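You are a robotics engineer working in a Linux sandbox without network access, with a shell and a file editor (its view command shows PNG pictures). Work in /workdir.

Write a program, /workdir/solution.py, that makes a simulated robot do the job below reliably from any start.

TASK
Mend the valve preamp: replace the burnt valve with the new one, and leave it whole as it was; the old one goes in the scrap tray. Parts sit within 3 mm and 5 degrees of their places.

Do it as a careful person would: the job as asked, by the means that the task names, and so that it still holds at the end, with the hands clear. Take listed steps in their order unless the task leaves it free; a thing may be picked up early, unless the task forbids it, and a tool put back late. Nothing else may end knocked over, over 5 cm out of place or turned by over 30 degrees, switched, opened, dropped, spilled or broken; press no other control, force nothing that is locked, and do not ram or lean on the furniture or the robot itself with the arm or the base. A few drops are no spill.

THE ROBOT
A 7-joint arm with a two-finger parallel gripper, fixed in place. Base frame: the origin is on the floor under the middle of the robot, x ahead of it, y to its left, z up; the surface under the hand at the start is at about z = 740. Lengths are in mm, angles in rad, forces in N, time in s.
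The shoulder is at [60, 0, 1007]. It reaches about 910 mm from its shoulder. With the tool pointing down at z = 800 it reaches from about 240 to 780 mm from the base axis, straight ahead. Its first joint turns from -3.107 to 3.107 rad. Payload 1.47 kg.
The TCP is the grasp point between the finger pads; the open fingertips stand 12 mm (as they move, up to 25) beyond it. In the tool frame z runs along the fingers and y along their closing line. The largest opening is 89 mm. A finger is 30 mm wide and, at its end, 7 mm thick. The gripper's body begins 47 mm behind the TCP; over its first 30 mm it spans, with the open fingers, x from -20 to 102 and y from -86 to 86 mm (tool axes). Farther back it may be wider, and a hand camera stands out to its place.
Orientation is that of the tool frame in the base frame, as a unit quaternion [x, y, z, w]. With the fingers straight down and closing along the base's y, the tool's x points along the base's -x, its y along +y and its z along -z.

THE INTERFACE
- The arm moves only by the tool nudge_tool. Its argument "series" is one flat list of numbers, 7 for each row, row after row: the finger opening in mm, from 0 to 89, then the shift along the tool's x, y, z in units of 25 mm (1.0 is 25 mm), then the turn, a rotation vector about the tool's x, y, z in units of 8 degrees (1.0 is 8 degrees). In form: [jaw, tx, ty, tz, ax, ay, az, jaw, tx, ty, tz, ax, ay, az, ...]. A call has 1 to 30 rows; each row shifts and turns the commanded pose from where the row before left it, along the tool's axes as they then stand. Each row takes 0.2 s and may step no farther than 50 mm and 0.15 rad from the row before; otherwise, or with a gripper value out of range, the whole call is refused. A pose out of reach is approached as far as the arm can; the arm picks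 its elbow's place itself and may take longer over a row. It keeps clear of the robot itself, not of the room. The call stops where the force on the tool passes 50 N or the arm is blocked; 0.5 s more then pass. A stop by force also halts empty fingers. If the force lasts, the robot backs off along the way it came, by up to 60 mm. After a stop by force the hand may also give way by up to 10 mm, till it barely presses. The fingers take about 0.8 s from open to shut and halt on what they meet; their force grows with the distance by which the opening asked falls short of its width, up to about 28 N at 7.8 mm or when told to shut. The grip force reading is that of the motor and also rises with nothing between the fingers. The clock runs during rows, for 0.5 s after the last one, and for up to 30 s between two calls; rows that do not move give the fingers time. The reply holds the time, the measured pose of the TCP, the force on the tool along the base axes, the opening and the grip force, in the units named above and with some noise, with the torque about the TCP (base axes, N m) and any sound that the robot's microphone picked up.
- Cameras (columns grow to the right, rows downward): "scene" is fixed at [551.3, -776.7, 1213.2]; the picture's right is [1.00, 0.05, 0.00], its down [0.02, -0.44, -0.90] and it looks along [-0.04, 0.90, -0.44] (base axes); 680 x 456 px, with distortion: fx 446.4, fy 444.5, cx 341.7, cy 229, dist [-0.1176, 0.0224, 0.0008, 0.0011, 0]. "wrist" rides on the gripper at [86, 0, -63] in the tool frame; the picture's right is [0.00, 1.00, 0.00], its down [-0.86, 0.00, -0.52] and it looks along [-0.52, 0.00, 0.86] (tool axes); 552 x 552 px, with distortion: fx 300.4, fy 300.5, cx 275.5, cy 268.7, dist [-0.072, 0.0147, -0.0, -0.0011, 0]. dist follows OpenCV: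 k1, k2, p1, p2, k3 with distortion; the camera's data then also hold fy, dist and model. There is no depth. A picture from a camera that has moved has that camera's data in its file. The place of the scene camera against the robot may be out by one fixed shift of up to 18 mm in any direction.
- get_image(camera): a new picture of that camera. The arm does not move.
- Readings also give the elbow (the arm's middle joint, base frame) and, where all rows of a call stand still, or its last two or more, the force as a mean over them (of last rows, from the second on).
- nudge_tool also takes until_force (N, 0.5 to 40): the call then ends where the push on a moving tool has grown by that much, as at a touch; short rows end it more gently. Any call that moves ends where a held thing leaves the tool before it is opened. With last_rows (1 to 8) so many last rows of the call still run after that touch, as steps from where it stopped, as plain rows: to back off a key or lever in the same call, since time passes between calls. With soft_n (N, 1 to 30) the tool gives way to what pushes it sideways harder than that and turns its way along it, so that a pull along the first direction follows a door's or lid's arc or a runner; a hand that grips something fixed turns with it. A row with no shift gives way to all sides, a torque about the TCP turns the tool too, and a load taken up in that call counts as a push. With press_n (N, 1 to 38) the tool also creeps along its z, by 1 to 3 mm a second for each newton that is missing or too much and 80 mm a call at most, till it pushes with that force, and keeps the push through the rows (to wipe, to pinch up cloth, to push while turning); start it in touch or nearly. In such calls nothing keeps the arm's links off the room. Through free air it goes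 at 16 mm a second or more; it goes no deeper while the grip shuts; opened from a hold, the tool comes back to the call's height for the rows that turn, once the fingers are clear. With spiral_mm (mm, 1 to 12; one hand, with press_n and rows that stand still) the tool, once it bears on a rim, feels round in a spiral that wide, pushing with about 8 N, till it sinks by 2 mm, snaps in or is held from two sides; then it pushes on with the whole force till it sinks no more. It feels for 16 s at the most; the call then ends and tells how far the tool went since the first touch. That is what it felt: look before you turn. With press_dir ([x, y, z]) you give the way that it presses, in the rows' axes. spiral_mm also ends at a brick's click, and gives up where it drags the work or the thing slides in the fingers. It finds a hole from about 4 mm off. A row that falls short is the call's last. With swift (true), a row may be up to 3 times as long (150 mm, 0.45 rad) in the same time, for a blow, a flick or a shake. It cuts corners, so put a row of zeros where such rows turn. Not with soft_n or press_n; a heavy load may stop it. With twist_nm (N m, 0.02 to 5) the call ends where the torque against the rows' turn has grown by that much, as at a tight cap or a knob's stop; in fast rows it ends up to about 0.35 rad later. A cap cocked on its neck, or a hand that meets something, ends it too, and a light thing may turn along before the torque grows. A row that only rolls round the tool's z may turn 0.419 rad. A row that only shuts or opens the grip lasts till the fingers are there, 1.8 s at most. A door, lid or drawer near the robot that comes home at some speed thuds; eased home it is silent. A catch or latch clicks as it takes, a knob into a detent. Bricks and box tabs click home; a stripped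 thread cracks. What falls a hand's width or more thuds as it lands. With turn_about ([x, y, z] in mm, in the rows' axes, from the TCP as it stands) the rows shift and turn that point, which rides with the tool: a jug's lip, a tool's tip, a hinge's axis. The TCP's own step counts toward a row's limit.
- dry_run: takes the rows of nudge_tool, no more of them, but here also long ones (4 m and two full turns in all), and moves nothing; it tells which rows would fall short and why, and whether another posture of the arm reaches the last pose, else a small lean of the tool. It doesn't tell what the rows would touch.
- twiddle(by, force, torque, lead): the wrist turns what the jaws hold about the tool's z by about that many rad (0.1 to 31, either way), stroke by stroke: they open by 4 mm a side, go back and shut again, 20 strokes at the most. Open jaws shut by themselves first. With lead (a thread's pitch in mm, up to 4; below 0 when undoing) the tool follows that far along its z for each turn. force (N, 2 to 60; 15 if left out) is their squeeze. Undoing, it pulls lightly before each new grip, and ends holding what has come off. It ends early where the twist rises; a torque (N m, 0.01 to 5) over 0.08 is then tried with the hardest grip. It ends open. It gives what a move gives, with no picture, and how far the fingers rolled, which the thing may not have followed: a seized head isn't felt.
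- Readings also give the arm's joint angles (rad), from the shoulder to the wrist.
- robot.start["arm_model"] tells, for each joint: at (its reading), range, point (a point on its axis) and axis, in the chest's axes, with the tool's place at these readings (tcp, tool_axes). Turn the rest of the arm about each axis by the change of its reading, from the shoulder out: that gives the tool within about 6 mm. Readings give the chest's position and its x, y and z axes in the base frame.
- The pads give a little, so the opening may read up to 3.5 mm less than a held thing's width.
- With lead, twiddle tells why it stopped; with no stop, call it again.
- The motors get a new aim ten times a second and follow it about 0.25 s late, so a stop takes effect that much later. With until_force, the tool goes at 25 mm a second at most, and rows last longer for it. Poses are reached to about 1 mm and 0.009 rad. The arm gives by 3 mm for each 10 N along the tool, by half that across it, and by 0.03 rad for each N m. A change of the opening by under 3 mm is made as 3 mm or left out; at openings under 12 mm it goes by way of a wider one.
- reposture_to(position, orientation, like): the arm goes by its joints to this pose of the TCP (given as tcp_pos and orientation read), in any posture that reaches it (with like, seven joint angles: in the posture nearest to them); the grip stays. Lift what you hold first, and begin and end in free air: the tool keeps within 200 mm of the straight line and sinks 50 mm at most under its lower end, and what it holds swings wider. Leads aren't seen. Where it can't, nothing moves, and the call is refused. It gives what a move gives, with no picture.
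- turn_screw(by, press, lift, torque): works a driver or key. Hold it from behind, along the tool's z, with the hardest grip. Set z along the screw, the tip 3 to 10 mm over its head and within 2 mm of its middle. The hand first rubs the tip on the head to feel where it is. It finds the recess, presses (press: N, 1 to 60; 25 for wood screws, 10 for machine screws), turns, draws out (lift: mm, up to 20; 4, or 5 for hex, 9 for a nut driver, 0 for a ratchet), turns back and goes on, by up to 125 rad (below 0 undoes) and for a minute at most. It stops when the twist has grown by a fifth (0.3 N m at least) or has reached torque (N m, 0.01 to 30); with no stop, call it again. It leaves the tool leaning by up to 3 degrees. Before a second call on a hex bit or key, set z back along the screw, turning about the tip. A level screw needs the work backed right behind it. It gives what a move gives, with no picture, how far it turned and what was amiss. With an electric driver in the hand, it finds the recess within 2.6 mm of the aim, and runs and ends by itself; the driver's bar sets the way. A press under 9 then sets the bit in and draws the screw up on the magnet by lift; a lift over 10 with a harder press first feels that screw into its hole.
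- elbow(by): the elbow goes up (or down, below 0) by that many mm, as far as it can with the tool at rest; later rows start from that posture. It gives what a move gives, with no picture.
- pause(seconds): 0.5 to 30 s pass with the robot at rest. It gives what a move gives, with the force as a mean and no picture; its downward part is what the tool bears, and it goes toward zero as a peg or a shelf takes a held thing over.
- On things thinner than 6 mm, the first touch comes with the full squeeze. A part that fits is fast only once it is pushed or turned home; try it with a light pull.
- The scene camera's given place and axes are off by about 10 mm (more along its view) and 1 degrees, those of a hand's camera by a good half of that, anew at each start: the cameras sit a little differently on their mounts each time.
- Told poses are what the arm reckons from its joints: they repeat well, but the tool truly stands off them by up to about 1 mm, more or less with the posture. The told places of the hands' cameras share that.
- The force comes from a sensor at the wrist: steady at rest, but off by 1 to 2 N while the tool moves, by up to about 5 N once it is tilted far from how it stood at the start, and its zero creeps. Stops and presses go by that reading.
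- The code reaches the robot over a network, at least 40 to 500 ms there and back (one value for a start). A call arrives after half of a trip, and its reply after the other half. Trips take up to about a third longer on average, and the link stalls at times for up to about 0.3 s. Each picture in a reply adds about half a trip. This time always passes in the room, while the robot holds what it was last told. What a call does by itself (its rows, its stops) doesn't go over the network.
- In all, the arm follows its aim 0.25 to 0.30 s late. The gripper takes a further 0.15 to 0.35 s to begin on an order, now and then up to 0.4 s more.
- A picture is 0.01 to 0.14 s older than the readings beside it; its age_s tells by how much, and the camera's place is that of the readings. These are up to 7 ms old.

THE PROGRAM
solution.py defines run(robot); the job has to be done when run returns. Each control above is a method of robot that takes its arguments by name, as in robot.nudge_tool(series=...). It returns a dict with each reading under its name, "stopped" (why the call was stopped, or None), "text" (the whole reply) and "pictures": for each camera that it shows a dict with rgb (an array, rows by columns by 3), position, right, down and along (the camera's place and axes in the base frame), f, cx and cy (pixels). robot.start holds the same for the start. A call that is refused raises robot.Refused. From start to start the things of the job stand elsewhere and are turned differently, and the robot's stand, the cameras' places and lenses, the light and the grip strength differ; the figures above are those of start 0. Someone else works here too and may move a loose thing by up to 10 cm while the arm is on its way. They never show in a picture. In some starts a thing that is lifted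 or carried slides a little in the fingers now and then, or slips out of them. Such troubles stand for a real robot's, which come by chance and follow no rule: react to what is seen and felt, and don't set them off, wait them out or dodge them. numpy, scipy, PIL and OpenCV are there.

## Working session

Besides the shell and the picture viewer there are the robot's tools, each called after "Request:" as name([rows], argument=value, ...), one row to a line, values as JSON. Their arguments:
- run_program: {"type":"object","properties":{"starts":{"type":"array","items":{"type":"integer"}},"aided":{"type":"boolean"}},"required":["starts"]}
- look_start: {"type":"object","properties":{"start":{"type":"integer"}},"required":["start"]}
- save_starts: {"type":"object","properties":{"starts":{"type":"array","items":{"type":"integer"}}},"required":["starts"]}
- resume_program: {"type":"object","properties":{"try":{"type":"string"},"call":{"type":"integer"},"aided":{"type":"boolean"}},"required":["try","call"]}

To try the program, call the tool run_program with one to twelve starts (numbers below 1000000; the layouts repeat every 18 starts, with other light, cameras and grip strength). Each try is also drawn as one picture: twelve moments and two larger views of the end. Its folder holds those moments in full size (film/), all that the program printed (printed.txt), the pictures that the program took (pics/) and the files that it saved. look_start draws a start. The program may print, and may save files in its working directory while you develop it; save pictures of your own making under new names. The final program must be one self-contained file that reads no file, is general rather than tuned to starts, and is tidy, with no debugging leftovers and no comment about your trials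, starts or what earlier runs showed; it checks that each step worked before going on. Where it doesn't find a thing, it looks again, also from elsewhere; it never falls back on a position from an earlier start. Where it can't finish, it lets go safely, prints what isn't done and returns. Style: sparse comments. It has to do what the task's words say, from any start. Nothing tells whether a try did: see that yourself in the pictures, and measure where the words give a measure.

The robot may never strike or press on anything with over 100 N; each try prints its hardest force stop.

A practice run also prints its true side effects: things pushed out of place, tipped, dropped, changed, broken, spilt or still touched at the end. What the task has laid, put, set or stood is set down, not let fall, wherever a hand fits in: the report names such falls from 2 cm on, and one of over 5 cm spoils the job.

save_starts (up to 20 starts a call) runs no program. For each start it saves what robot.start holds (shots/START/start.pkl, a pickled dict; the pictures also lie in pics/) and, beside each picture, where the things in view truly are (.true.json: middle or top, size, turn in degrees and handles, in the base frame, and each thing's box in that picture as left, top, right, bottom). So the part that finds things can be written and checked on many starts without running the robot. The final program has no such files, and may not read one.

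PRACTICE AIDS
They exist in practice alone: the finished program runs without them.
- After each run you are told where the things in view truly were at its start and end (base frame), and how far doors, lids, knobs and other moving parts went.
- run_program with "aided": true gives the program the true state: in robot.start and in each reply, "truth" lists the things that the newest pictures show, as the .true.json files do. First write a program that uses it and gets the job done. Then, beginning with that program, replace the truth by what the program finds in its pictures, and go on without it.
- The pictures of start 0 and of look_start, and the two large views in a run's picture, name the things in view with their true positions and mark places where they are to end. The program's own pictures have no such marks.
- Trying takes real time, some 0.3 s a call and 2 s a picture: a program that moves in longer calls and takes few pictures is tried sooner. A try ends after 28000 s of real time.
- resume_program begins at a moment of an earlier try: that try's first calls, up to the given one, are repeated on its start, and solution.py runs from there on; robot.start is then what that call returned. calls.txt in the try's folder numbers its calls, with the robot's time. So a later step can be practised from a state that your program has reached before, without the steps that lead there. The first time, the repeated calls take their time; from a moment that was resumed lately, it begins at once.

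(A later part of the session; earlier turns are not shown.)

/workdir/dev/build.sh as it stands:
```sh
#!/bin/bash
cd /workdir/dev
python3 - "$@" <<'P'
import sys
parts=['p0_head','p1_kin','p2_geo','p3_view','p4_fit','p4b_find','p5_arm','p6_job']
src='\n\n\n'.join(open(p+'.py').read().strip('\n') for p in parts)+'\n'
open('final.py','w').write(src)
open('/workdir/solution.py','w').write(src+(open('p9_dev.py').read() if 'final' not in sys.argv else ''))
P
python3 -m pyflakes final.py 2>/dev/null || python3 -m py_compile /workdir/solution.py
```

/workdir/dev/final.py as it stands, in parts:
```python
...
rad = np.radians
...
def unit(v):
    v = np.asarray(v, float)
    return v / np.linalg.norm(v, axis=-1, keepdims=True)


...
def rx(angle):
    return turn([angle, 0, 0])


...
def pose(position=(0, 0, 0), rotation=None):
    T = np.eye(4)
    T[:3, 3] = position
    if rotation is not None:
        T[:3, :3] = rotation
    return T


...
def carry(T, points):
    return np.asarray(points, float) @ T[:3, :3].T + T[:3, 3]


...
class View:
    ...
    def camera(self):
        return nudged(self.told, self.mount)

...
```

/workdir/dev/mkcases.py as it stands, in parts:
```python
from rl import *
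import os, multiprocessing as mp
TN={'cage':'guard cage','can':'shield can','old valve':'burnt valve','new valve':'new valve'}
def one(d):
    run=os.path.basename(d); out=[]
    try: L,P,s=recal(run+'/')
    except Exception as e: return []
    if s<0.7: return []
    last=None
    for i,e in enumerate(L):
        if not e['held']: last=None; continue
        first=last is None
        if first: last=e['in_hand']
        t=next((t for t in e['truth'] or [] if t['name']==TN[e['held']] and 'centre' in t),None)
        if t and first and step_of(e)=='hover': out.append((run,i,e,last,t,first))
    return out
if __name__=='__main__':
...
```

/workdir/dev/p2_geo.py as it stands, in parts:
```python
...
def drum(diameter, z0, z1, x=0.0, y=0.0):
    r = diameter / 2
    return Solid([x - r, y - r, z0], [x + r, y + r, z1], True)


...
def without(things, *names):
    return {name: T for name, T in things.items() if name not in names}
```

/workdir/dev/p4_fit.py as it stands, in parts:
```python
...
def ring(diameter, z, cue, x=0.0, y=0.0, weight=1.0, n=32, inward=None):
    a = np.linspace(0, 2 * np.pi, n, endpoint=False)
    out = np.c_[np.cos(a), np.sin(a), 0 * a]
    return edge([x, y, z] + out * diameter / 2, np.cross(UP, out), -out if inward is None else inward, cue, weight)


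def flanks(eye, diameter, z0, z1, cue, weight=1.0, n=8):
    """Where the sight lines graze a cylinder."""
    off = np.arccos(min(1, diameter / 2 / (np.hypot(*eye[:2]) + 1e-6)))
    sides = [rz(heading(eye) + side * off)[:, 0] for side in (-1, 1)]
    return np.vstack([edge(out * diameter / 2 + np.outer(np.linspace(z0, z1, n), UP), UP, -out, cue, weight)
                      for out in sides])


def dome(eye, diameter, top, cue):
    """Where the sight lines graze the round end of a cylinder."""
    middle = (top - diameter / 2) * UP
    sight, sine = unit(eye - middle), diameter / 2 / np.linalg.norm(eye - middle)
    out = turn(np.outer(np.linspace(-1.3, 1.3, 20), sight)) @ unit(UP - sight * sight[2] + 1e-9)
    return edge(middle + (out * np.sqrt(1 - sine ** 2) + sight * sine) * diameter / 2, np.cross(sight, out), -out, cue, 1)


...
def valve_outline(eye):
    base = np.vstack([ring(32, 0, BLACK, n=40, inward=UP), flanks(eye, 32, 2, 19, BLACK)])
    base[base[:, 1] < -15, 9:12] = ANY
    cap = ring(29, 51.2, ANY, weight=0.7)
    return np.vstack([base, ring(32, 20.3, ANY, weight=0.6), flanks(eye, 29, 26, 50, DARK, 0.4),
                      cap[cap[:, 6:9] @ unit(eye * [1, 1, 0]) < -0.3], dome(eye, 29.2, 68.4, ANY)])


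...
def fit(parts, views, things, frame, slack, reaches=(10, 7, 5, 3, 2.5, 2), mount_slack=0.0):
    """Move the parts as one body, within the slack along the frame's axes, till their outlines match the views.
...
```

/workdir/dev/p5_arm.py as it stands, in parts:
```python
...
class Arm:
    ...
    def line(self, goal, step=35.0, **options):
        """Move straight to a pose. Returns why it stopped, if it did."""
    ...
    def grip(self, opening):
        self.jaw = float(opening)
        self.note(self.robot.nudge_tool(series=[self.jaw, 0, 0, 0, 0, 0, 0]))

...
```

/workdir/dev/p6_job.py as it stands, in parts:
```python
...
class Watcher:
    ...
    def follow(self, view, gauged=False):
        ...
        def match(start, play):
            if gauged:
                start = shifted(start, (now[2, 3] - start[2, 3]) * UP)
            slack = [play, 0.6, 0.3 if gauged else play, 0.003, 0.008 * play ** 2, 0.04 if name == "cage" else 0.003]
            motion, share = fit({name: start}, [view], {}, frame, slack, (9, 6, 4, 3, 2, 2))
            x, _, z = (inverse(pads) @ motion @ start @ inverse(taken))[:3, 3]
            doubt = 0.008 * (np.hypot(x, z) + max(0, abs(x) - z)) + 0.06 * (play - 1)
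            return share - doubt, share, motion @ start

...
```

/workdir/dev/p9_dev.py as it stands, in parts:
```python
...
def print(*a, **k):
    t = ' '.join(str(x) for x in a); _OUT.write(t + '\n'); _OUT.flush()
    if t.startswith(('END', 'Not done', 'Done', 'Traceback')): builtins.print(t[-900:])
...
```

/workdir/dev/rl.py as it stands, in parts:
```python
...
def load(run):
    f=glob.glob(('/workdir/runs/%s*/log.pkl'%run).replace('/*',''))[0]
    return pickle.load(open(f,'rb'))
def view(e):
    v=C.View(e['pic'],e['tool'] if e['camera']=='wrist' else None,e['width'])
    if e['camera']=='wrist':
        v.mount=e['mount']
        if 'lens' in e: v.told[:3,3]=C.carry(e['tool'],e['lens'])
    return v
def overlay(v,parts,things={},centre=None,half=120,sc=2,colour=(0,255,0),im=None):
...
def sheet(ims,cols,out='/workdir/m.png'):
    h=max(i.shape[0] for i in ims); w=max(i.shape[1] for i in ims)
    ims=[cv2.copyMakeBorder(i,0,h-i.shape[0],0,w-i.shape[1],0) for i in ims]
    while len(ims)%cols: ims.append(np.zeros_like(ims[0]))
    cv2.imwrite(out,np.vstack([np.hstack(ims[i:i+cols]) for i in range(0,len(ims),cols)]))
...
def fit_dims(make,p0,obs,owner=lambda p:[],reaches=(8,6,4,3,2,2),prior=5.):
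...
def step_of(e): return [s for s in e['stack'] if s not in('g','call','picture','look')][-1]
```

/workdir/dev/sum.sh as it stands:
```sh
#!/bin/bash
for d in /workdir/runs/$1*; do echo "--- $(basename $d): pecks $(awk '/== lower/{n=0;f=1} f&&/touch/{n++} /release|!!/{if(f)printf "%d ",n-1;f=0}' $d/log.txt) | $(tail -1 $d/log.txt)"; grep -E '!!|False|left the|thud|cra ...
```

```bash
cd /workdir/dev; export OMP_NUM_THREADS=1; cat > t34.py <<'P'
from rl import *
CASES=pickle.load(open('inhand.pkl','rb')); res=pickle.load(open('res.pkl','rb')); G={}
for k,n,s,a,b,dt,ih in res:
    if 'valve' in n and np.abs(a).max()<3:
        c=CASES[k]; g=np.degrees(np.arctan2(-c[3][0,2],-c[3][2,2])); G.setdefault('neg' if g<-5 else '0-24' if g<30 else '35-72' if g<75 else '90+',[]).append((k,a,b))
mad=lambda r:(1.48*np.median(np.abs(r-np.median(r,0)),0)).round(1)
def make(p,eye):
    D,Dr,h,dg,zc,top,dd,z0=p
    base=np.vstack([C.ring(Dr,z0,C.BLACK,n=40,inward=C.UP),C.flanks(eye,D,2,19,C.BLACK)]); cap=C.ring(dg,zc,C.ANY,weight=.7)
    return np.vstack([base,C.ring(D,h,C.ANY),C.flanks(eye,dg,26,50,C.DARK),cap[C.ring(29,zc,C.ANY)[:,6:9]@C.unit(eye*[1,1,0])<-.3],C.dome(eye,dd,top,C.ANY)])
for g,r in G.items():
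    a=np.array([x[1] for x in r]); b=np.array([x[2] for x in r]); print(g,len(r),'prior',np.median(a,0).round(1),mad(a),'post',np.median(b,0).round(1),mad(b))
    obs=[]
    for k,a,b in r:
        run,i,e,ih,t,_=CASES[k]; v=view(e); T=e['tool']@ih
        fr=C.pose(C.carry(T,26*C.UP),v.camera[:3,:3]); m,s=C.fit({'new valve':T},[v],{},fr,[1.5,1.5,0,0,0,0],(9,6,4,3,2,2)); obs.append((v,m@T,{}))
    print('   ',fit_dims(make,[32,32,20.3,29,51.2,68.4,29.2,0],obs,lambda p:[C.drum(min(p[0],p[1]),p[7],p[2]-.3)],(4,3,3,2,2)))
P
python3 t34.py
```

```text
90+ 11 prior [ 1.2 -0.  -0.6] [0.4 0.4 1.2] post [ 1.   0.1 -0.3] [0.7 0.7 1.1]
    (array([31.98, 32.34, 20.19, 29.05, 51.56, 69.08, 28.87,  0.19]), np.float64(0.57), np.float64(0.84), 994)
35-72 42 prior [0.3 0.  0.1] [1.2 0.5 1.2] post [ 1.2  0.2 -0.9] [1.1 0.5 0.8]
    (array([31.89, 31.62, 20.28, 26.54, 51.15, 67.89, 32.87, -0.01]), np.float64(0.69), np.float64(0.54), 3374)
0-24 21 prior [-0.3 -0.2 -0.8] [1.5 0.4 0.6] post [ 1.   0.  -0.9] [0.9 0.4 0.7]
    (array([31.76, 31.81, 20.25, 29.15, 50.87, 68.37, 30.2 , -0.06]), np.float64(0.66), np.float64(0.63), 1515)
neg 9 prior [-0.1  0.6 -0.2] [0.4 0.6 1.6] post [0.5 0.5 0.1] [1.6 0.2 1.4]
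    (array([31.98, 31.76, 20.67, 29.13, 51.2 , 67.84, 29.8 , -0.39]), np.float64(0.58), np.float64(0.83), 626)
```

```bash
cd /workdir; export OMP_NUM_THREADS=1; sed -i 's/ring(32, 0, BLACK, n=40, inward=UP), flanks(eye, 32, 2, 19, BLACK)/ring(31.7, 0, BLACK, n=40, inward=UP), flanks(eye, 31.7, 2, 19, BLACK)/; s/ring(32, 20.3, ANY, weight=0.6)/ring(31.8, 20.3, ANY, weight=0.6)/; s/dome(eye, 29.2, 68.4, ANY)/dome(eye, 29.4, 68.2, ANY)/; s/ring(29, 51.2, ANY/ring(29, 51.1, ANY/' dev/p4_fit.py; sed -i 's/ + 0.06 \* (play - 1)$/ + 0.12 * np.log(play)/' dev/p6_job.py; dev/build.sh; cd dev; python3 t25.py valve
```

```text
0 019_start19 11 new valve g-62 0.00 [11.7 -0.8 21.9] -> [ 6.3 -0.8  6.3] dtilt 14
3 019_start20 14 new valve g45 0.00 [ 2.6  0.6 -1.1] -> [ 2.8  1.2 -1.2] dtilt 1
16 019_start24 24 new valve g36 0.00 [-2.8  0.2 -0.3] -> [ 2.9  0.3 -3.3] dtilt 0
28 019_start28 11 new valve g-72 0.00 [-0.1  0.4 -0.2] -> [  8.3   0.4 -12.5] dtilt 3
29 019_start29 11 new valve g110 0.00 [ 1.1 -0.3  0.2] -> [ 1.1 -0.7  0.1] dtilt 4
35 019_start30 11 new valve g-62 0.00 [-0.6  0.2  1.3] -> [-0.4  0.4 -3. ] dtilt 3
76 020_start29 22 new valve g110 0.00 [-4.2 -0.7 -0.4] -> [-3.  -0.7  0.1] dtilt -10
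valve 91 median [ 0.7  0.2 -0.3] mad [0.79 0.65 0.83] share [0. 0.]
33s
```

```bash
cd /workdir; python3 - <<'P'
s=open('dev/p9_dev.py').read()
s=s.replace("#INJECT\n","""import os
CASE = int(os.getcwd().split('start')[-1]) // 1000
DROPS = {1: ('pick','new valve',1,0), 2: ('hover','new valve',1,0), 3: ('pick','cage',1,0), 4: ('pick','can',1,0), 5: ('pick','old valve',1,0), 6: ('hover','new valve','preamp',0),
         7: ('hover','can',1,40), 8: ('hover','cage',1,50), 9: ('hover','old valve',1,0), 10: ('pick','new valve','holder',0), 11: ('hover','can','preamp',0), 12: ('hover','cage','preamp',0)}
if CASE in DROPS:
    _m, _n, _w, _t = DROPS[CASE]; _f = getattr(Job, _m)
    def _drop(self, name, *a):
        where = self.at[name] if _m == 'pick' else a[0]; r = _f(self, name, *a); arm = self.arm
        if name == _n and _w in (1, where) and not STATE.get('dropped'):
            STATE['dropped'] = True; print('INJECT drop', name)
            if _t: arm.line(arm.aim @ pose(rotation=rx(rad(_t))))
            arm.grip(arm.width + 14); arm.grip(0)
        return r
    setattr(Job, _m, _drop)
""")
open('dev/p9_dev.py','w').write(s)
P
dev/build.sh
```

```text
(no output)
```

Request:
run_program(starts=[36,38,1001,2002,3003,4004,5005,6006,7007,8008], aided=true)

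```text
start 36: the program ran to its end; ended at 541 s after 293 calls; force stops 0; side effects: none; picture: runs/022_start36/film.png
truly, at the start (base frame, mm): valve preamp middle [442.0, -6.0, 792.0], turned -105.0 degrees; new valve middle [485.0, 259.0, 755.0], turned -69.0 degrees; shield can middle [444.0, 46.0, 843.0], turned -105.0 degrees; guard cage middle [444.0, 46.0, 855.0], turned -105.0 degrees; scrap tray top [601.0, -271.0, 744.0], turned -67.0 degrees; scrap tray middle [601.0, -271.0, 752.0], turned -67.0 degrees
truly, at the end (base frame, mm): valve preamp middle [442.0, -6.0, 792.0], turned -105.0 degrees; shield can middle [444.0, 46.0, 843.0], turned -105.0 degrees; guard cage middle [444.0, 46.0, 855.0], turned -105.0 degrees; burnt valve middle [600.0, -268.0, 759.0], turned 15.0 degrees; scrap tray top [601.0, -271.0, 744.0], turned -67.0 degrees; valve holder middle [590.0, 220.0, 751.0], turned -90.0 degrees
END t=541 calls 291 pics 40 cpu 53

start 38: the program ran to its end; ended at 632 s after 407 calls; force stops 0; side effects: none; picture: runs/022_start38/film.png
truly, at the start (base frame, mm): valve preamp middle [433.0, 78.0, 792.0], turned -122.0 degrees; new valve middle [453.0, 258.0, 755.0], turned -27.0 degrees; shield can middle [450.0, 127.0, 843.0], turned -122.0 degrees; guard cage middle [450.0, 127.0, 855.0], turned -122.0 degrees; scrap tray top [517.0, -191.0, 744.0], turned -65.0 degrees; scrap tray middle [517.0, -191.0, 752.0], turned -65.0 degrees
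truly, at the end (base frame, mm): valve preamp middle [433.0, 78.0, 792.0], turned -122.0 degrees; shield can middle [450.0, 127.0, 843.0], turned -122.0 degrees; guard cage middle [450.0, 127.0, 855.0], turned -122.0 degrees; burnt valve middle [519.0, -194.0, 759.0], turned -50.0 degrees; scrap tray top [517.0, -191.0, 744.0], turned -65.0 degrees; valve holder middle [591.0, 270.0, 751.0], turned -90.0 degrees
END t=632 calls 407 pics 47 cpu 67

start 1001: the program ran to its end; ended at 596 s after 369 calls; force stops 0; side effects: none; picture: runs/022_start1001/film.png
truly, at the start (base frame, mm): valve preamp middle [316.0, 364.0, 792.0], turned -37.0 degrees; new valve middle [213.0, 495.0, 755.0], turned -141.0 degrees; shield can middle [269.0, 385.0, 843.0], turned -37.0 degrees; guard cage middle [269.0, 385.0, 855.0], turned -37.0 degrees; scrap tray top [595.0, 256.0, 744.0], turned -42.0 degrees; valve holder middle [262.0, 644.0, 751.0], turned -45.0 degrees
truly, at the end (base frame, mm): valve preamp middle [316.0, 364.0, 792.0], turned -37.0 degrees; shield can middle [269.0, 385.0, 843.0], turned -37.0 degrees; guard cage middle [269.0, 385.0, 855.0], turned -37.0 degrees; burnt valve middle [597.0, 259.0, 759.0], turned -142.0 degrees; valve holder middle [262.0, 643.0, 751.0], turned -45.0 degrees
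END t=596 calls 368 pics 54 cpu 116

start 2002: the program ran to its end; ended at 473 s after 301 calls; force stops 0; side effects: none; picture: runs/022_start2002/film.png
truly, at the start (base frame, mm): valve preamp middle [321.0, 375.0, 792.0], turned -49.0 degrees; new valve middle [144.0, 475.0, 755.0], turned -151.0 degrees; shield can middle [280.0, 405.0, 843.0], turned -49.0 degrees; guard cage middle [280.0, 405.0, 855.0], turned -49.0 degrees; scrap tray top [579.0, 423.0, 744.0], turned -13.0 degrees; scrap tray middle [579.0, 423.0, 752.0], turned -13.0 degrees
truly, at the end (base frame, mm): valve preamp middle [321.0, 375.0, 792.0], turned -49.0 degrees; shield can middle [280.0, 405.0, 843.0], turned -49.0 degrees; guard cage middle [280.0, 405.0, 855.0], turned -49.0 degrees; burnt valve middle [580.0, 424.0, 759.0], turned -92.0 degrees; scrap tray top [579.0, 423.0, 744.0], turned -13.0 degrees; scrap tray middle [579.0, 423.0, 752.0], turned -13.0 degrees; valve holder middle [262.0, 714.0, 751.0], turned -45.0 degrees
END t=473 calls 301 pics 47 cpu 65

start 3003: the program ran to its end; ended at 973 s after 634 calls; force stops 0; side effects: none; picture: runs/022_start3003/film.png
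truly, at the start (base frame, mm): valve preamp middle [196.0, 579.0, 792.0], turned -42.0 degrees; new valve middle [278.0, 712.0, 755.0], turned -111.0 degrees; shield can middle [151.0, 604.0, 843.0], turned -42.0 degrees; guard cage middle [151.0, 604.0, 855.0], turned -42.0 degrees; scrap tray top [383.0, 405.0, 744.0], turned -29.0 degrees; scrap tray middle [383.0, 405.0, 752.0], turned -29.0 degrees
truly, at the end (base frame, mm): valve preamp middle [196.0, 580.0, 792.0], turned -42.0 degrees; new valve middle [151.0, 604.0, 841.0], turned -43.0 degrees; shield can middle [151.0, 604.0, 843.0], turned -50.0 degrees; guard cage middle [606.0, 336.0, 780.0], turned -33.0 degrees; burnt valve middle [380.0, 398.0, 759.0], turned -127.0 degrees; scrap tray top [383.0, 405.0, 744.0], turned -29.0 degrees; scrap tray middle [383.0, 405.0, 752.0], turned -29.0 degrees
Not done: the cage is not in its place (the hand cannot take the cage to the table).
END t=973 calls 633 pics 102 cpu 120

start 4004: the program ran to its end; ended at 575 s after 394 calls; force stops 0; side effects: none; picture: runs/022_start4004/film.png
truly, at the start (base frame, mm): valve preamp middle [438.0, -468.0, 792.0], turned -72.0 degrees; new valve middle [686.0, -349.0, 755.0], turned -66.0 degrees; shield can middle [411.0, -424.0, 843.0], turned -72.0 degrees; guard cage middle [411.0, -424.0, 855.0], turned -72.0 degrees
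truly, at the end (base frame, mm): valve preamp middle [438.0, -468.0, 792.0], turned -72.0 degrees; shield can middle [411.0, -424.0, 843.0], turned -83.0 degrees; guard cage middle [411.0, -424.0, 855.0], turned -72.0 degrees; burnt valve middle [274.0, -607.0, 759.0], turned 137.0 degrees; scrap tray top [274.0, -613.0, 744.0], turned -133.0 degrees; scrap tray middle [274.0, -613.0, 752.0], turned -133.0 degrees
END t=575 calls 392 pics 53 cpu 75

start 5005: the program ran to its end; ended at 552 s after 361 calls; force stops 0; side effects: none; picture: runs/022_start5005/film.png
truly, at the start (base frame, mm): valve preamp middle [396.0, 313.0, 792.0], turned -37.0 degrees; new valve middle [478.0, 117.0, 755.0], turned 38.0 degrees; shield can middle [349.0, 334.0, 843.0], turned -37.0 degrees; guard cage middle [349.0, 334.0, 855.0], turned -37.0 degrees; scrap tray top [471.0, -36.0, 744.0], turned -97.0 degrees; scrap tray middle [471.0, -36.0, 752.0], turned -97.0 degrees
truly, at the end (base frame, mm): valve preamp middle [396.0, 313.0, 792.0], turned -37.0 degrees; shield can middle [349.0, 334.0, 843.0], turned -37.0 degrees; guard cage middle [349.0, 334.0, 855.0], turned -37.0 degrees; burnt valve middle [463.0, -36.0, 759.0], turned 4.0 degrees; scrap tray top [471.0, -36.0, 744.0], turned -97.0 degrees; valve holder middle [590.0, 370.0, 751.0], turned -90.0 degrees
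END t=552 calls 361 pics 49 cpu 69

start 6006: the program ran to its end; ended at 2091 s after 970 calls; force stops 0; side effects: none; picture: runs/022_start6006/film.png
truly, at the start (base frame, mm): valve preamp middle [210.0, 522.0, 792.0], turned -57.0 degrees; new valve middle [132.0, 757.0, 756.0], turned -35.0 degrees; shield can middle [172.0, 558.0, 843.0], turned -57.0 degrees; guard cage middle [172.0, 558.0, 855.0], turned -57.0 degrees; scrap tray top [429.0, 386.0, 744.0], turned -60.0 degrees; scrap tray middle [429.0, 386.0, 752.0], turned -60.0 degrees
truly, at the end (base frame, mm): valve preamp middle [210.0, 522.0, 792.0], turned -57.0 degrees; new valve middle [88.0, 528.0, 779.0], turned -101.0 degrees; shield can middle [-9.0, 557.0, 783.0], turned -57.0 degrees; guard cage middle [584.0, 181.0, 801.0], turned -57.0 degrees; burnt valve middle [431.0, 387.0, 759.0], turned -161.0 degrees; scrap tray top [429.0, 386.0, 744.0], turned -60.0 degrees; scrap tray middle [429.0, 386.0, 752.0], turned -60.0 degrees
Not done: the new valve is not in its place; the can is not in its place; the cage is not in its place (the new valve is not in sight).
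END t=2091 calls 970 pics 269 cpu 770

start 7007: the program ran to its end; ended at 3517 s after 1756 calls; force stops 0; side effects: none; picture: runs/022_start7007/film.png
truly, at the start (base frame, mm): valve preamp middle [239.0, 589.0, 792.0], turned -41.0 degrees; new valve middle [436.0, 493.0, 755.0], turned -103.0 degrees; shield can middle [194.0, 613.0, 843.0], turned -41.0 degrees; guard cage middle [194.0, 613.0, 855.0], turned -41.0 degrees; scrap tray top [559.0, 354.0, 744.0], turned -58.0 degrees
truly, at the end (base frame, mm): valve preamp middle [239.0, 589.0, 792.0], turned -41.0 degrees; new valve middle [368.0, 678.0, 788.0], turned -53.0 degrees; guard cage middle [616.0, 76.0, 801.0], turned -41.0 degrees; scrap tray top [559.0, 354.0, 744.0], turned -58.0 degrees; scrap tray middle [559.0, 354.0, 752.0], turned -58.0 degrees
Not done: the burnt valve is not in the scrap tray; the new valve is not in its place; the can is not in its place; the cage is not in its place (the can is not in sight).
END t=3517 calls 1735 pics 487 cpu 1045

start 8008: the program ran to its end; ended at 620 s after 363 calls; force stops 0; side effects: none; picture: runs/022_start8008/film.png
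truly, at the start (base frame, mm): valve preamp middle [537.0, 168.0, 792.0], turned -84.0 degrees; new valve middle [729.0, 84.0, 755.0], turned 155.0 degrees; shield can middle [520.0, 217.0, 843.0], turned -84.0 degrees; guard cage middle [520.0, 217.0, 855.0], turned -84.0 degrees; scrap tray top [562.0, -61.0, 744.0], turned -168.0 degrees; scrap tray middle [562.0, -61.0, 752.0], turned -168.0 degrees; valve holder middle [690.0, 170.0, 751.0], turned -90.0 degrees
truly, at the end (base frame, mm): valve preamp middle [537.0, 168.0, 792.0], turned -84.0 degrees; shield can middle [520.0, 217.0, 843.0], turned -84.0 degrees; guard cage middle [520.0, 217.0, 855.0], turned -84.0 degrees; burnt valve middle [562.0, -62.0, 759.0], turned 21.0 degrees; scrap tray top [562.0, -61.0, 744.0], turned -168.0 degrees; valve holder middle [690.0, 170.0, 751.0], turned -90.0 degrees; scrap tray middle [562.0, -61.0, 752.0], turned -168.0 degrees
END t=620 calls 363 pics 47 cpu 68
```

```bash
cd /workdir; dev/sum.sh 022 130 6; grep -h 'gauge()' runs/022*/log.txt | sed 's/.*moved//; s/rot.*//' | tr -d '\n' | cut -c1-900
```

```text
--- 022_start1001: pecks 0 1 0 0 0 1 0 0  | END t=596 calls 368 pics 54 cpu 116
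INJECT drop new valve
--- 022_start2002: pecks 0 0 0 0 1 0 0  | END t=473 calls 301 pics 47 cpu 65
INJECT drop new valve
   !! gauge(): the new valve has left the hand
   !! lower(): the new valve has left the hand
   confirm(cage) False share 0.18 moved [0. 0. 0.] 0.0 [0.2s]
   !! pick(cage): the cage was not where it had been
--- 022_start3003: pecks 0 1 0 0 2 1 1 1 4  | END t=973 calls 633 pics 102 cpu 120
INJECT drop cage
      [115] nudge_tool [ 150.6  604.9 1043.9] F [-0.2 -0.1  0. ] w 39.6 heard thud | 
      [140] reposture_to [568.3 236.2 915.9] F [-0.2 -0.2  0.3] w 0.0 heard None | the held thing left the tool; the commanded pos
   !! pick(cage): the fingers did not close on the cage
--- 022_start36: pecks 1 0 0 0 1 1 0  | END t=541 calls 291 pics 40 cpu 53
--- 022_start38: pecks 0 12 0 0 0 1 3 0  | END t=632 calls 407 pics 47 cpu 67
--- 022_start4004: pecks 1 0 0 0 1 1 3 0  | END t=575 calls 392 pics 53 cpu 75
INJECT drop can
      [278] nudge_tool [ 447.7 -179.9  859.7] F [ 0.  -0.2 -0.7] w 30.0 heard None | stopped in row 3: the held thing left the too
   !! pick(can): the can has left the hand
--- 022_start5005: pecks 2 0 0 0 1 1 0 0  | END t=552 calls 361 pics 49 cpu 69
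INJECT drop old valve
      [151] nudge_tool [334.8 344.1 945.2] F [0.5 0.8 0.9] w 0.0 heard None | stopped in row 2: the held thing left the tool; th
--- 022_start6006: pecks 0 1 0 0 0 -1  | END t=2091 calls 970 pics 269 cpu 770
INJECT drop new valve
   !! gauge(): the new valve has left the hand
   !! lower(): the new valve has left the hand
   !! hunt(new valve): the new valve is not in sight
   !! locate(new valve): the new valve is not in sight
   !! hunt(new valve): the new valve is not in sight
--- 022_start7007: pecks 0 1 0 -1  | END t=3517 calls 1735 pics 487 cpu 1045
INJECT drop can
   !! lower(): the can has left the hand
   !! hunt(can): the can is not in sight
   !! locate(can): the can is not in sight
   !! hunt(can): the can is not in sight
   !! locate(can): the can is not in sight
--- 022_start8008: pecks 0 1 -1 0 0 1 0 0 0  | END t=620 calls 363 pics 47 cpu 68
INJECT drop cage
   !! lower(): the cage has left the hand
 [0.1 0.1 0.1]  [-0.3  0.7  0.7]    !! gauge(): the new valve has left the hand [ 1.2 -0.3  1.7]  [ 0.1  0.1 -0.1]  [ 0.  -0.2  0.1]  [0.1 0.1 0.2]  [ 0.8 -0.4  0.6]  [-0.4  0.6  0.3]  [0.2 0.1 0.2]  [-0.9 -0.3  1. ]  [-0.6 -0.   0. ]  [-0.6  0.4  0.8]  [ 0.6 -0.1 -0.1]  [ 4.4 -1.8  3.7]  [ 0.2 -0.1  0.6]  [ 0.2 -0.2 -0.2]  [0.  0.  0.6]  [-0.1  0.2  0.5]  [ 0.4  0.1 -0. ]    !! gauge(): the new valve has left the hand [0.3 0.2 0.2]  [ 0.3 -0.   0.4]  [ 0.3 -0.1  0.3] 
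```

```bash
cd /workdir; grep -A34 -m2 '== stand_up' runs/022_start38/log.txt | grep -v picture | tail -27 | cut -c1-165 | sed 's/heard None | stopped.*//'; echo; for s in 38 4004; do grep -A22 '== put_in(can' runs/022_start$s/log.txt | grep -E 'follow|confirm|touch' | cut -c1-165 | sed 's/heard None | stopped.*//' | tail -8; done
```

```text
== stand_up(new valve) t=134 call 73
   plan(new valve,holder) tilt 45 spin 0 target [590.2 269.1 763. ] yaw -60.0 tilt 0.0 [0.4s]
== pick(new valve) t=134 call 73
   confirm(new valve) True share 0.74 moved [-0.1 -0.8 -0.2] 0.1 [0.2s]
   plan(new valve,holder) tilt 45 spin 0 target [590.2 269.1 763. ] yaw -60.0 tilt 0.0 [0.1s]
   follow() best 0.86 (first 0.86) moved [-1.4  0.4  0.7] rot [ 0.   0.1 -0. ] middle [589.7 271.  831.3] | truth [590.0, 272.0, 833.0] yaw -68.0 tilt 1 [0.1s]
   confirm(holder) True share 0.55 moved [ 1.7 -2.2 -0.6] 0.0 [0.1s]
== lower() t=160 call 90
      [92] nudge_tool [587.2 244.7 823.7] F [-0.6 -0.1  0.4] w 28.0 
   follow() best 0.89 (first 0.45) moved [-0.6 -0.  -1.7] rot [-0.  -0.8 -0. ] middle [590.8 267.8 806.1] | truth [591.0, 268.0, 807.0] yaw -68.0 tilt 1 [5.9s]
   gauge() best 0.89 (first 0.45) moved [-0.6 -0.   0. ] rot [-0.  -0.8 -0. ] middle [590.8 267.8 806.1] | truth [591.0, 268.0, 807.0] yaw -68.0 tilt 1 [5.9s]
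      [98] nudge_tool [600.7 251.2 820.4] F [-0.6 -0.5  0.6] w 28.0 
   follow() best 0.91 (first 0.91) moved [ 0.2  0.1 -0.1] rot [ 0.  0. -0.] middle [591.8 267.3 801.4] | truth [592.0, 267.0, 803.0] yaw -68.0 tilt 1 [0.1s]
      [103] nudge_tool [601.9 250.8 820.6] F [-0.7 -0.4  0.5] w 28.0 
      [108] nudge_tool [601.5 251.8 820.3] F [-0.5 -0.1  0.7] w 28.0 
      [115] nudge_tool [599.9 251.9 820.4] F [-0.3  0.   0.5] w 28.0 
   follow() best 0.90 (first 0.86) moved [0.5 0.  0.2] rot [-0.   0.8  0. ] middle [591.  267.7 800.9] | truth [591.0, 269.0, 802.0] yaw -68.0 tilt 2 [0.0s]
      [120] nudge_tool [598.5 252.1 820.8] F [-0.5 -0.4  0.3] w 28.0 
      [127] nudge_tool [599.4 250.9 820.7] F [-0.6 -0.3  0.4] w 28.0 
      [134] nudge_tool [600.6 251.  820.7] F [-0.4 -0.5  0.5] w 28.0 
   follow() best 0.88 (first 0.88) moved [-0.6 -0.1 -0.1] rot [ 0. -0.  0.] middle [591.9 266.5 801.5] | truth [592.0, 267.0, 803.0] yaw -68.0 tilt 1 [0.0s]
      [139] nudge_tool [603.  251.5 820.8] F [-0.7 -0.2  0.7] w 28.0 
      [143] nudge_tool [602.5 253.5 820.9] F [-0.4 -0.4  0.8] w 28.0 
      [150] nudge_tool [601.5 254.4 820.5] F [-0.4 -0.3  0.8] w 28.0 
   follow() best 0.86 (first 0.86) moved [-0.3  0.2  0.2] rot [ 0.   0.1 -0. ] middle [593.2 270.1 801. ] | truth [594.0, 270.0, 802.0] yaw -68.0 tilt 1 [0.0s]
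      [159] nudge_tool [601.  253.8 820.6] F [-0.5 -0.5  0.5] w 28.0 
      [164] nudge_tool [598.9 254.1 810.6] F [-0.3  0.   0.7] w 28.0 

      [333] nudge_tool [451.1 125.6 890.6] F [-0.6 -0.2  0.9] w 40.2 
   follow() best 0.91 (first 0.91) moved [-0.3  0.  -0.3] rot [-0.  0.  0.] middle [450.6 125.7 861.4] | truth [451.0, 126.0, 862.0] yaw -122.0 tilt 0 [0.1s]
      [340] nudge_tool [452.  126.1 890.5] F [-0.7  0.4  0.4] w 40.2 
      [347] nudge_tool [450.8 127.9 890.5] F [-1.1  0.2  0.6] w 40.2 
      [354] nudge_tool [449.7 127.2 876.8] F [-1.1 -0.2  0.8] w 40.2 
   confirm(can) True share 0.92 moved [0.1 1.2 0.5] -0.0 [0.0s]
      [362] nudge_tool [450.  126.2 911.3] F [-1.  -0.2  0.4] w 19.6 
      [363] nudge_tool [451.4 126.  910.2] F [-1.9 -0.4  1.3] w 19.6 heard snap | stopped in row 15: touch; the commanded pose now l
      [327] nudge_tool [ 410.9 -423.3  897.5] F [-0.1 -0.1  0.1] w 40.0 
   follow() best 0.97 (first 0.97) moved [-0.3  0.1  0.3] rot [ 0.   0.4 -0. ] middle [ 410.7 -423.1  861.6] | truth [411.0, -424.0, 862.0] yaw -83.0 tilt 0 [0.0s]
      [332] nudge_tool [ 411.7 -424.1  897.6] F [ 0.  -0.1 -0.2] w 40.0 
      [335] nudge_tool [ 410.5 -421.8  897.4] F [-0.5 -0.3  0.6] w 40.0 
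      [338] nudge_tool [ 410.4 -423.   883.9] F [ 0.3 -0.1  0. ] w 40.0 
   confirm(can) True share 0.96 moved [0.  0.4 0.4] -0.0 [0.0s]
      [347] nudge_tool [ 410.8 -424.1  912.6] F [ 0.2 -0.2  0.3] w 20.5 
      [348] nudge_tool [ 411.3 -424.9  911.4] F [-0.5 -0.1  0.6] w 20.0 heard snap | stopped in row 18: touch; the commanded pose now l
```

```bash
cd /workdir/dev; export OMP_NUM_THREADS=1; cat > t35.py <<'P'
from rl import *
import os
rows={}
for d in sorted(glob.glob('/workdir/runs/022_*')):
    if '7007' in d or '6006' in d: continue
    L=pickle.load(open(d+'/log.pkl','rb'))
    for i,e in enumerate(L):
        if step_of(e)=='hover' and e['held']=='new valve' and ('stand_up' in e['stack'] or 'find_stripe' in e['stack']) and 'lay_handy' not in e['stack']:
            v=view(e); T=e['things']['holder']; th=C.without(e['things'],'holder'); th['new valve']=e['tool']@e['in_hand']; out=[]
            for sl in ([3,3,.7,0,0,.04],[3,3,2.5,0,0,.04],[3,3,2.5,.01,.01,.04]):
                m,s=C.fit({'holder':T},[v],th,T,sl,(12,8,5,3,2.5,2)); out.append('%.2f %s'%(s,(m@T-T)[:3,3].round(1)))
            t=next((t for t in e['truth'] if t['name']=='valve holder'),{})
            print(os.path.basename(d)[4:],i,T[:3,3].round(1),t.get('centre',[0,0])[:2],' | '.join(out))
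P
python3 t35.py
```

```text
start1001 29 [261.7 642.8 740. ] [262.0, 644.0] 1.00 [ 0.1 -0.  -1. ] | 1.00 [-0.2  0.  -1.2] | 1.00 [-0.1 -0.  -1.2]
start2002 14 [262.1 714.3 740. ] [261.0, 714.0] 1.00 [ 0.  -0.3 -0.8] | 1.00 [-0.1 -0.2 -0.9] | 1.00 [ 0.1 -0.5 -0.9]
start3003 16 [260.6 796.7 740. ] [261.0, 796.0] 1.00 [ 0.3 -0.2 -0.4] | 1.00 [ 0.2 -0.1 -0.5] | 1.00 [ 0.3 -0.3 -0.5]
start3003 35 [260.6 796.7 739.4] [261.0, 796.0] 1.00 [ 0.6 -0.4  0. ] | 1.00 [ 0.6 -0.4  0. ] | 1.00 [ 0.6 -0.4  0. ]
start3003 43 [260.9 796.2 739.2] [262.0, 796.0] 1.00 [ 0.6 -0.4 -0.1] | 1.00 [ 0.6 -0.4 -0.1] | 1.00 [ 0.7 -0.5 -0.1]
start36 15 [590.1 221.1 740. ] [590.0, 220.0] 0.98 [-0.1 -0.3 -0.4] | 0.98 [-0.1 -0.3 -0.5] | 0.98 [-0.1 -0.3 -0.5]
start38 18 [590.2 269.1 740. ] [590.0, 270.0] 0.54 [ 1.7 -2.2 -0.6] | 0.98 [-0.2 -0.7 -2.3] | 0.98 [-0.1 -0.8 -2.3]
start4004 14 [ 746.4 -373.5  740. ] [746.0, -374.0] 0.98 [-0.1 -0.7 -0.8] | 1.00 [ 0.  -0.6 -0.9] | 1.00 [-0.1 -0.6 -0.8]
start5005 14 [590.1 369.6 740. ] [590.0, 370.0] 1.00 [ 0.1  0.  -0.6] | 1.00 [ 0.1  0.1 -0.7] | 1.00 [ 0.1  0.1 -0.7]
start8008 18 [689.5 169.4 740. ] [690.0, 170.0] 1.00 [ 0.7 -0.2 -0.4] | 1.00 [ 0.7 -0.2 -0.5] | 1.00 [ 0.7 -0.3 -0.4]
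```

```bash
cd /workdir; for s in 6006 7007; do sed -n '/INJECT/,$p' runs/022_start$s/log.txt | grep -E 'best_rest|picture' | head -9 | cut -c1-170 | tr '\n' ' ' | sed 's/  */ /g'; echo; done; sed -n '/INJECT/,$p' runs/022_start3003/log.txt | grep -E 'best_rest|plan|!!|==' | head -24 | cut -c1-170;  rm -f m.png; cd dev; python3 - <<'P'
from rl import *
ims=[]
for run in ('022_start6006/','022_start7007/'):
    L=load(run); idx=[i for i,e in enumerate(L) if 'recover' in e['stack'] and 'inspect' in e['stack']][:3]
    ims+=[overlay(view(L[i]),{},sc=1) for i in idx]; pickle.dump(L[:idx[0]+22],open('/workdir/runs/'+run+'log.pkl','wb'))
sheet(ims,3)
P
```

```text
 [205] picture #32 [208] picture #33 [211] picture #34 [214] picture #35 best_rest(new valve) starts 18 share 0.48 [140.9 496.5 755.9] yaw 149.7 tilt 91.6 middle [118.5 509.6 755.2] | truth [88.0, 528.0, 779.0] yaw -101.0 tilt 155 [1.8s] best_rest(new valve) starts 1933 share 0.49 [ 72. 521.7 756.5] yaw 60.3 tilt 90.7 middle [ 84.9 544.3 756.2] | truth [88.0, 528.0, 779.0] yaw -101.0 tilt 155 [34.5s] [218] picture #36 [221] picture #37 [224] picture #38 
 [151] picture #24 [154] picture #25 [157] picture #26 best_rest(can) starts 37 share 0.37 [ 83.5 521.4 760.5] yaw -122.7 tilt 90.0 middle [106.7 557.6 760.5] | truth [107.0, 562.0, 786.0] yaw -44.0 tilt 39 [3.2s] best_rest(can) starts 2094 share 0.45 [ 84. 526.8 760.1] yaw -118.6 tilt 89.5 middle [104.7 564.5 760.4] | truth [107.0, 562.0, 786.0] yaw -44.0 tilt 39 [36.7s] [161] picture #27 [164] picture #28 [167] picture #29 [170] picture #30 
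   plan(cage,table) tilt 0 spin 105 target [568. 236. 740.] yaw -42.4 tilt 0.0 [0.1s]
   !! park(cage): the cage has left the hand
== recover(cage) t=187 call 117
== locate(cage) t=191 call 119
== relocate(preamp) t=191 call 119
   best_rest(cage) starts 27 share 0.78 [150.7 604.4 794.2] yaw -42.6 tilt 0.4 middle [150.3 604.5 855.2] | truth [151.0, 604.0, 856.0] yaw -43.0 tilt 0 [0.9s]
== park(cage) t=199 call 125
   plan(cage,table) tilt -0 spin 60 target [568. 236. 740.] yaw -42.5 tilt 0.0 [2.9s]
== pick(cage) t=199 call 125
   plan(cage,table) tilt -0 spin 60 target [568. 236. 740.] yaw -42.5 tilt 0.0 [0.1s]
   !! park(cage): the cage has left the hand
== recover(cage) t=226 call 140
== locate(cage) t=232 call 142
   best_rest(cage) starts 19 share 0.79 [573.4 285.7 778.8] yaw -150.8 tilt 88.5 middle [606.6 336.9 780.5] | truth [606.0, 336.0, 780.0] yaw -33.0 tilt 90 [1.8s]
== park(can) t=247 call 152
   plan(can,table) tilt -0 spin 0 target [ 48. 532. 740.] yaw -42.4 tilt 0.0 [4.2s]
== pick(can) t=247 call 152
   plan(can,table) tilt -0 spin 0 target [ 48. 532. 740.] yaw -42.4 tilt 0.0 [0.1s]
== lower() t=276 call 168
== scrap(old valve) t=289 call 179
   plan(old valve,tray) tilt 52 spin -135 target [357.1 417.6 760.4] yaw -120.4 tilt 91.7 [0.8s]
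== pick(old valve) t=289 call 179
   plan(old valve,tray) tilt 52 spin -135 target [357.1 417.6 760.4] yaw -120.4 tilt 91.7 [0.2s]
== lower() t=316 call 196
```

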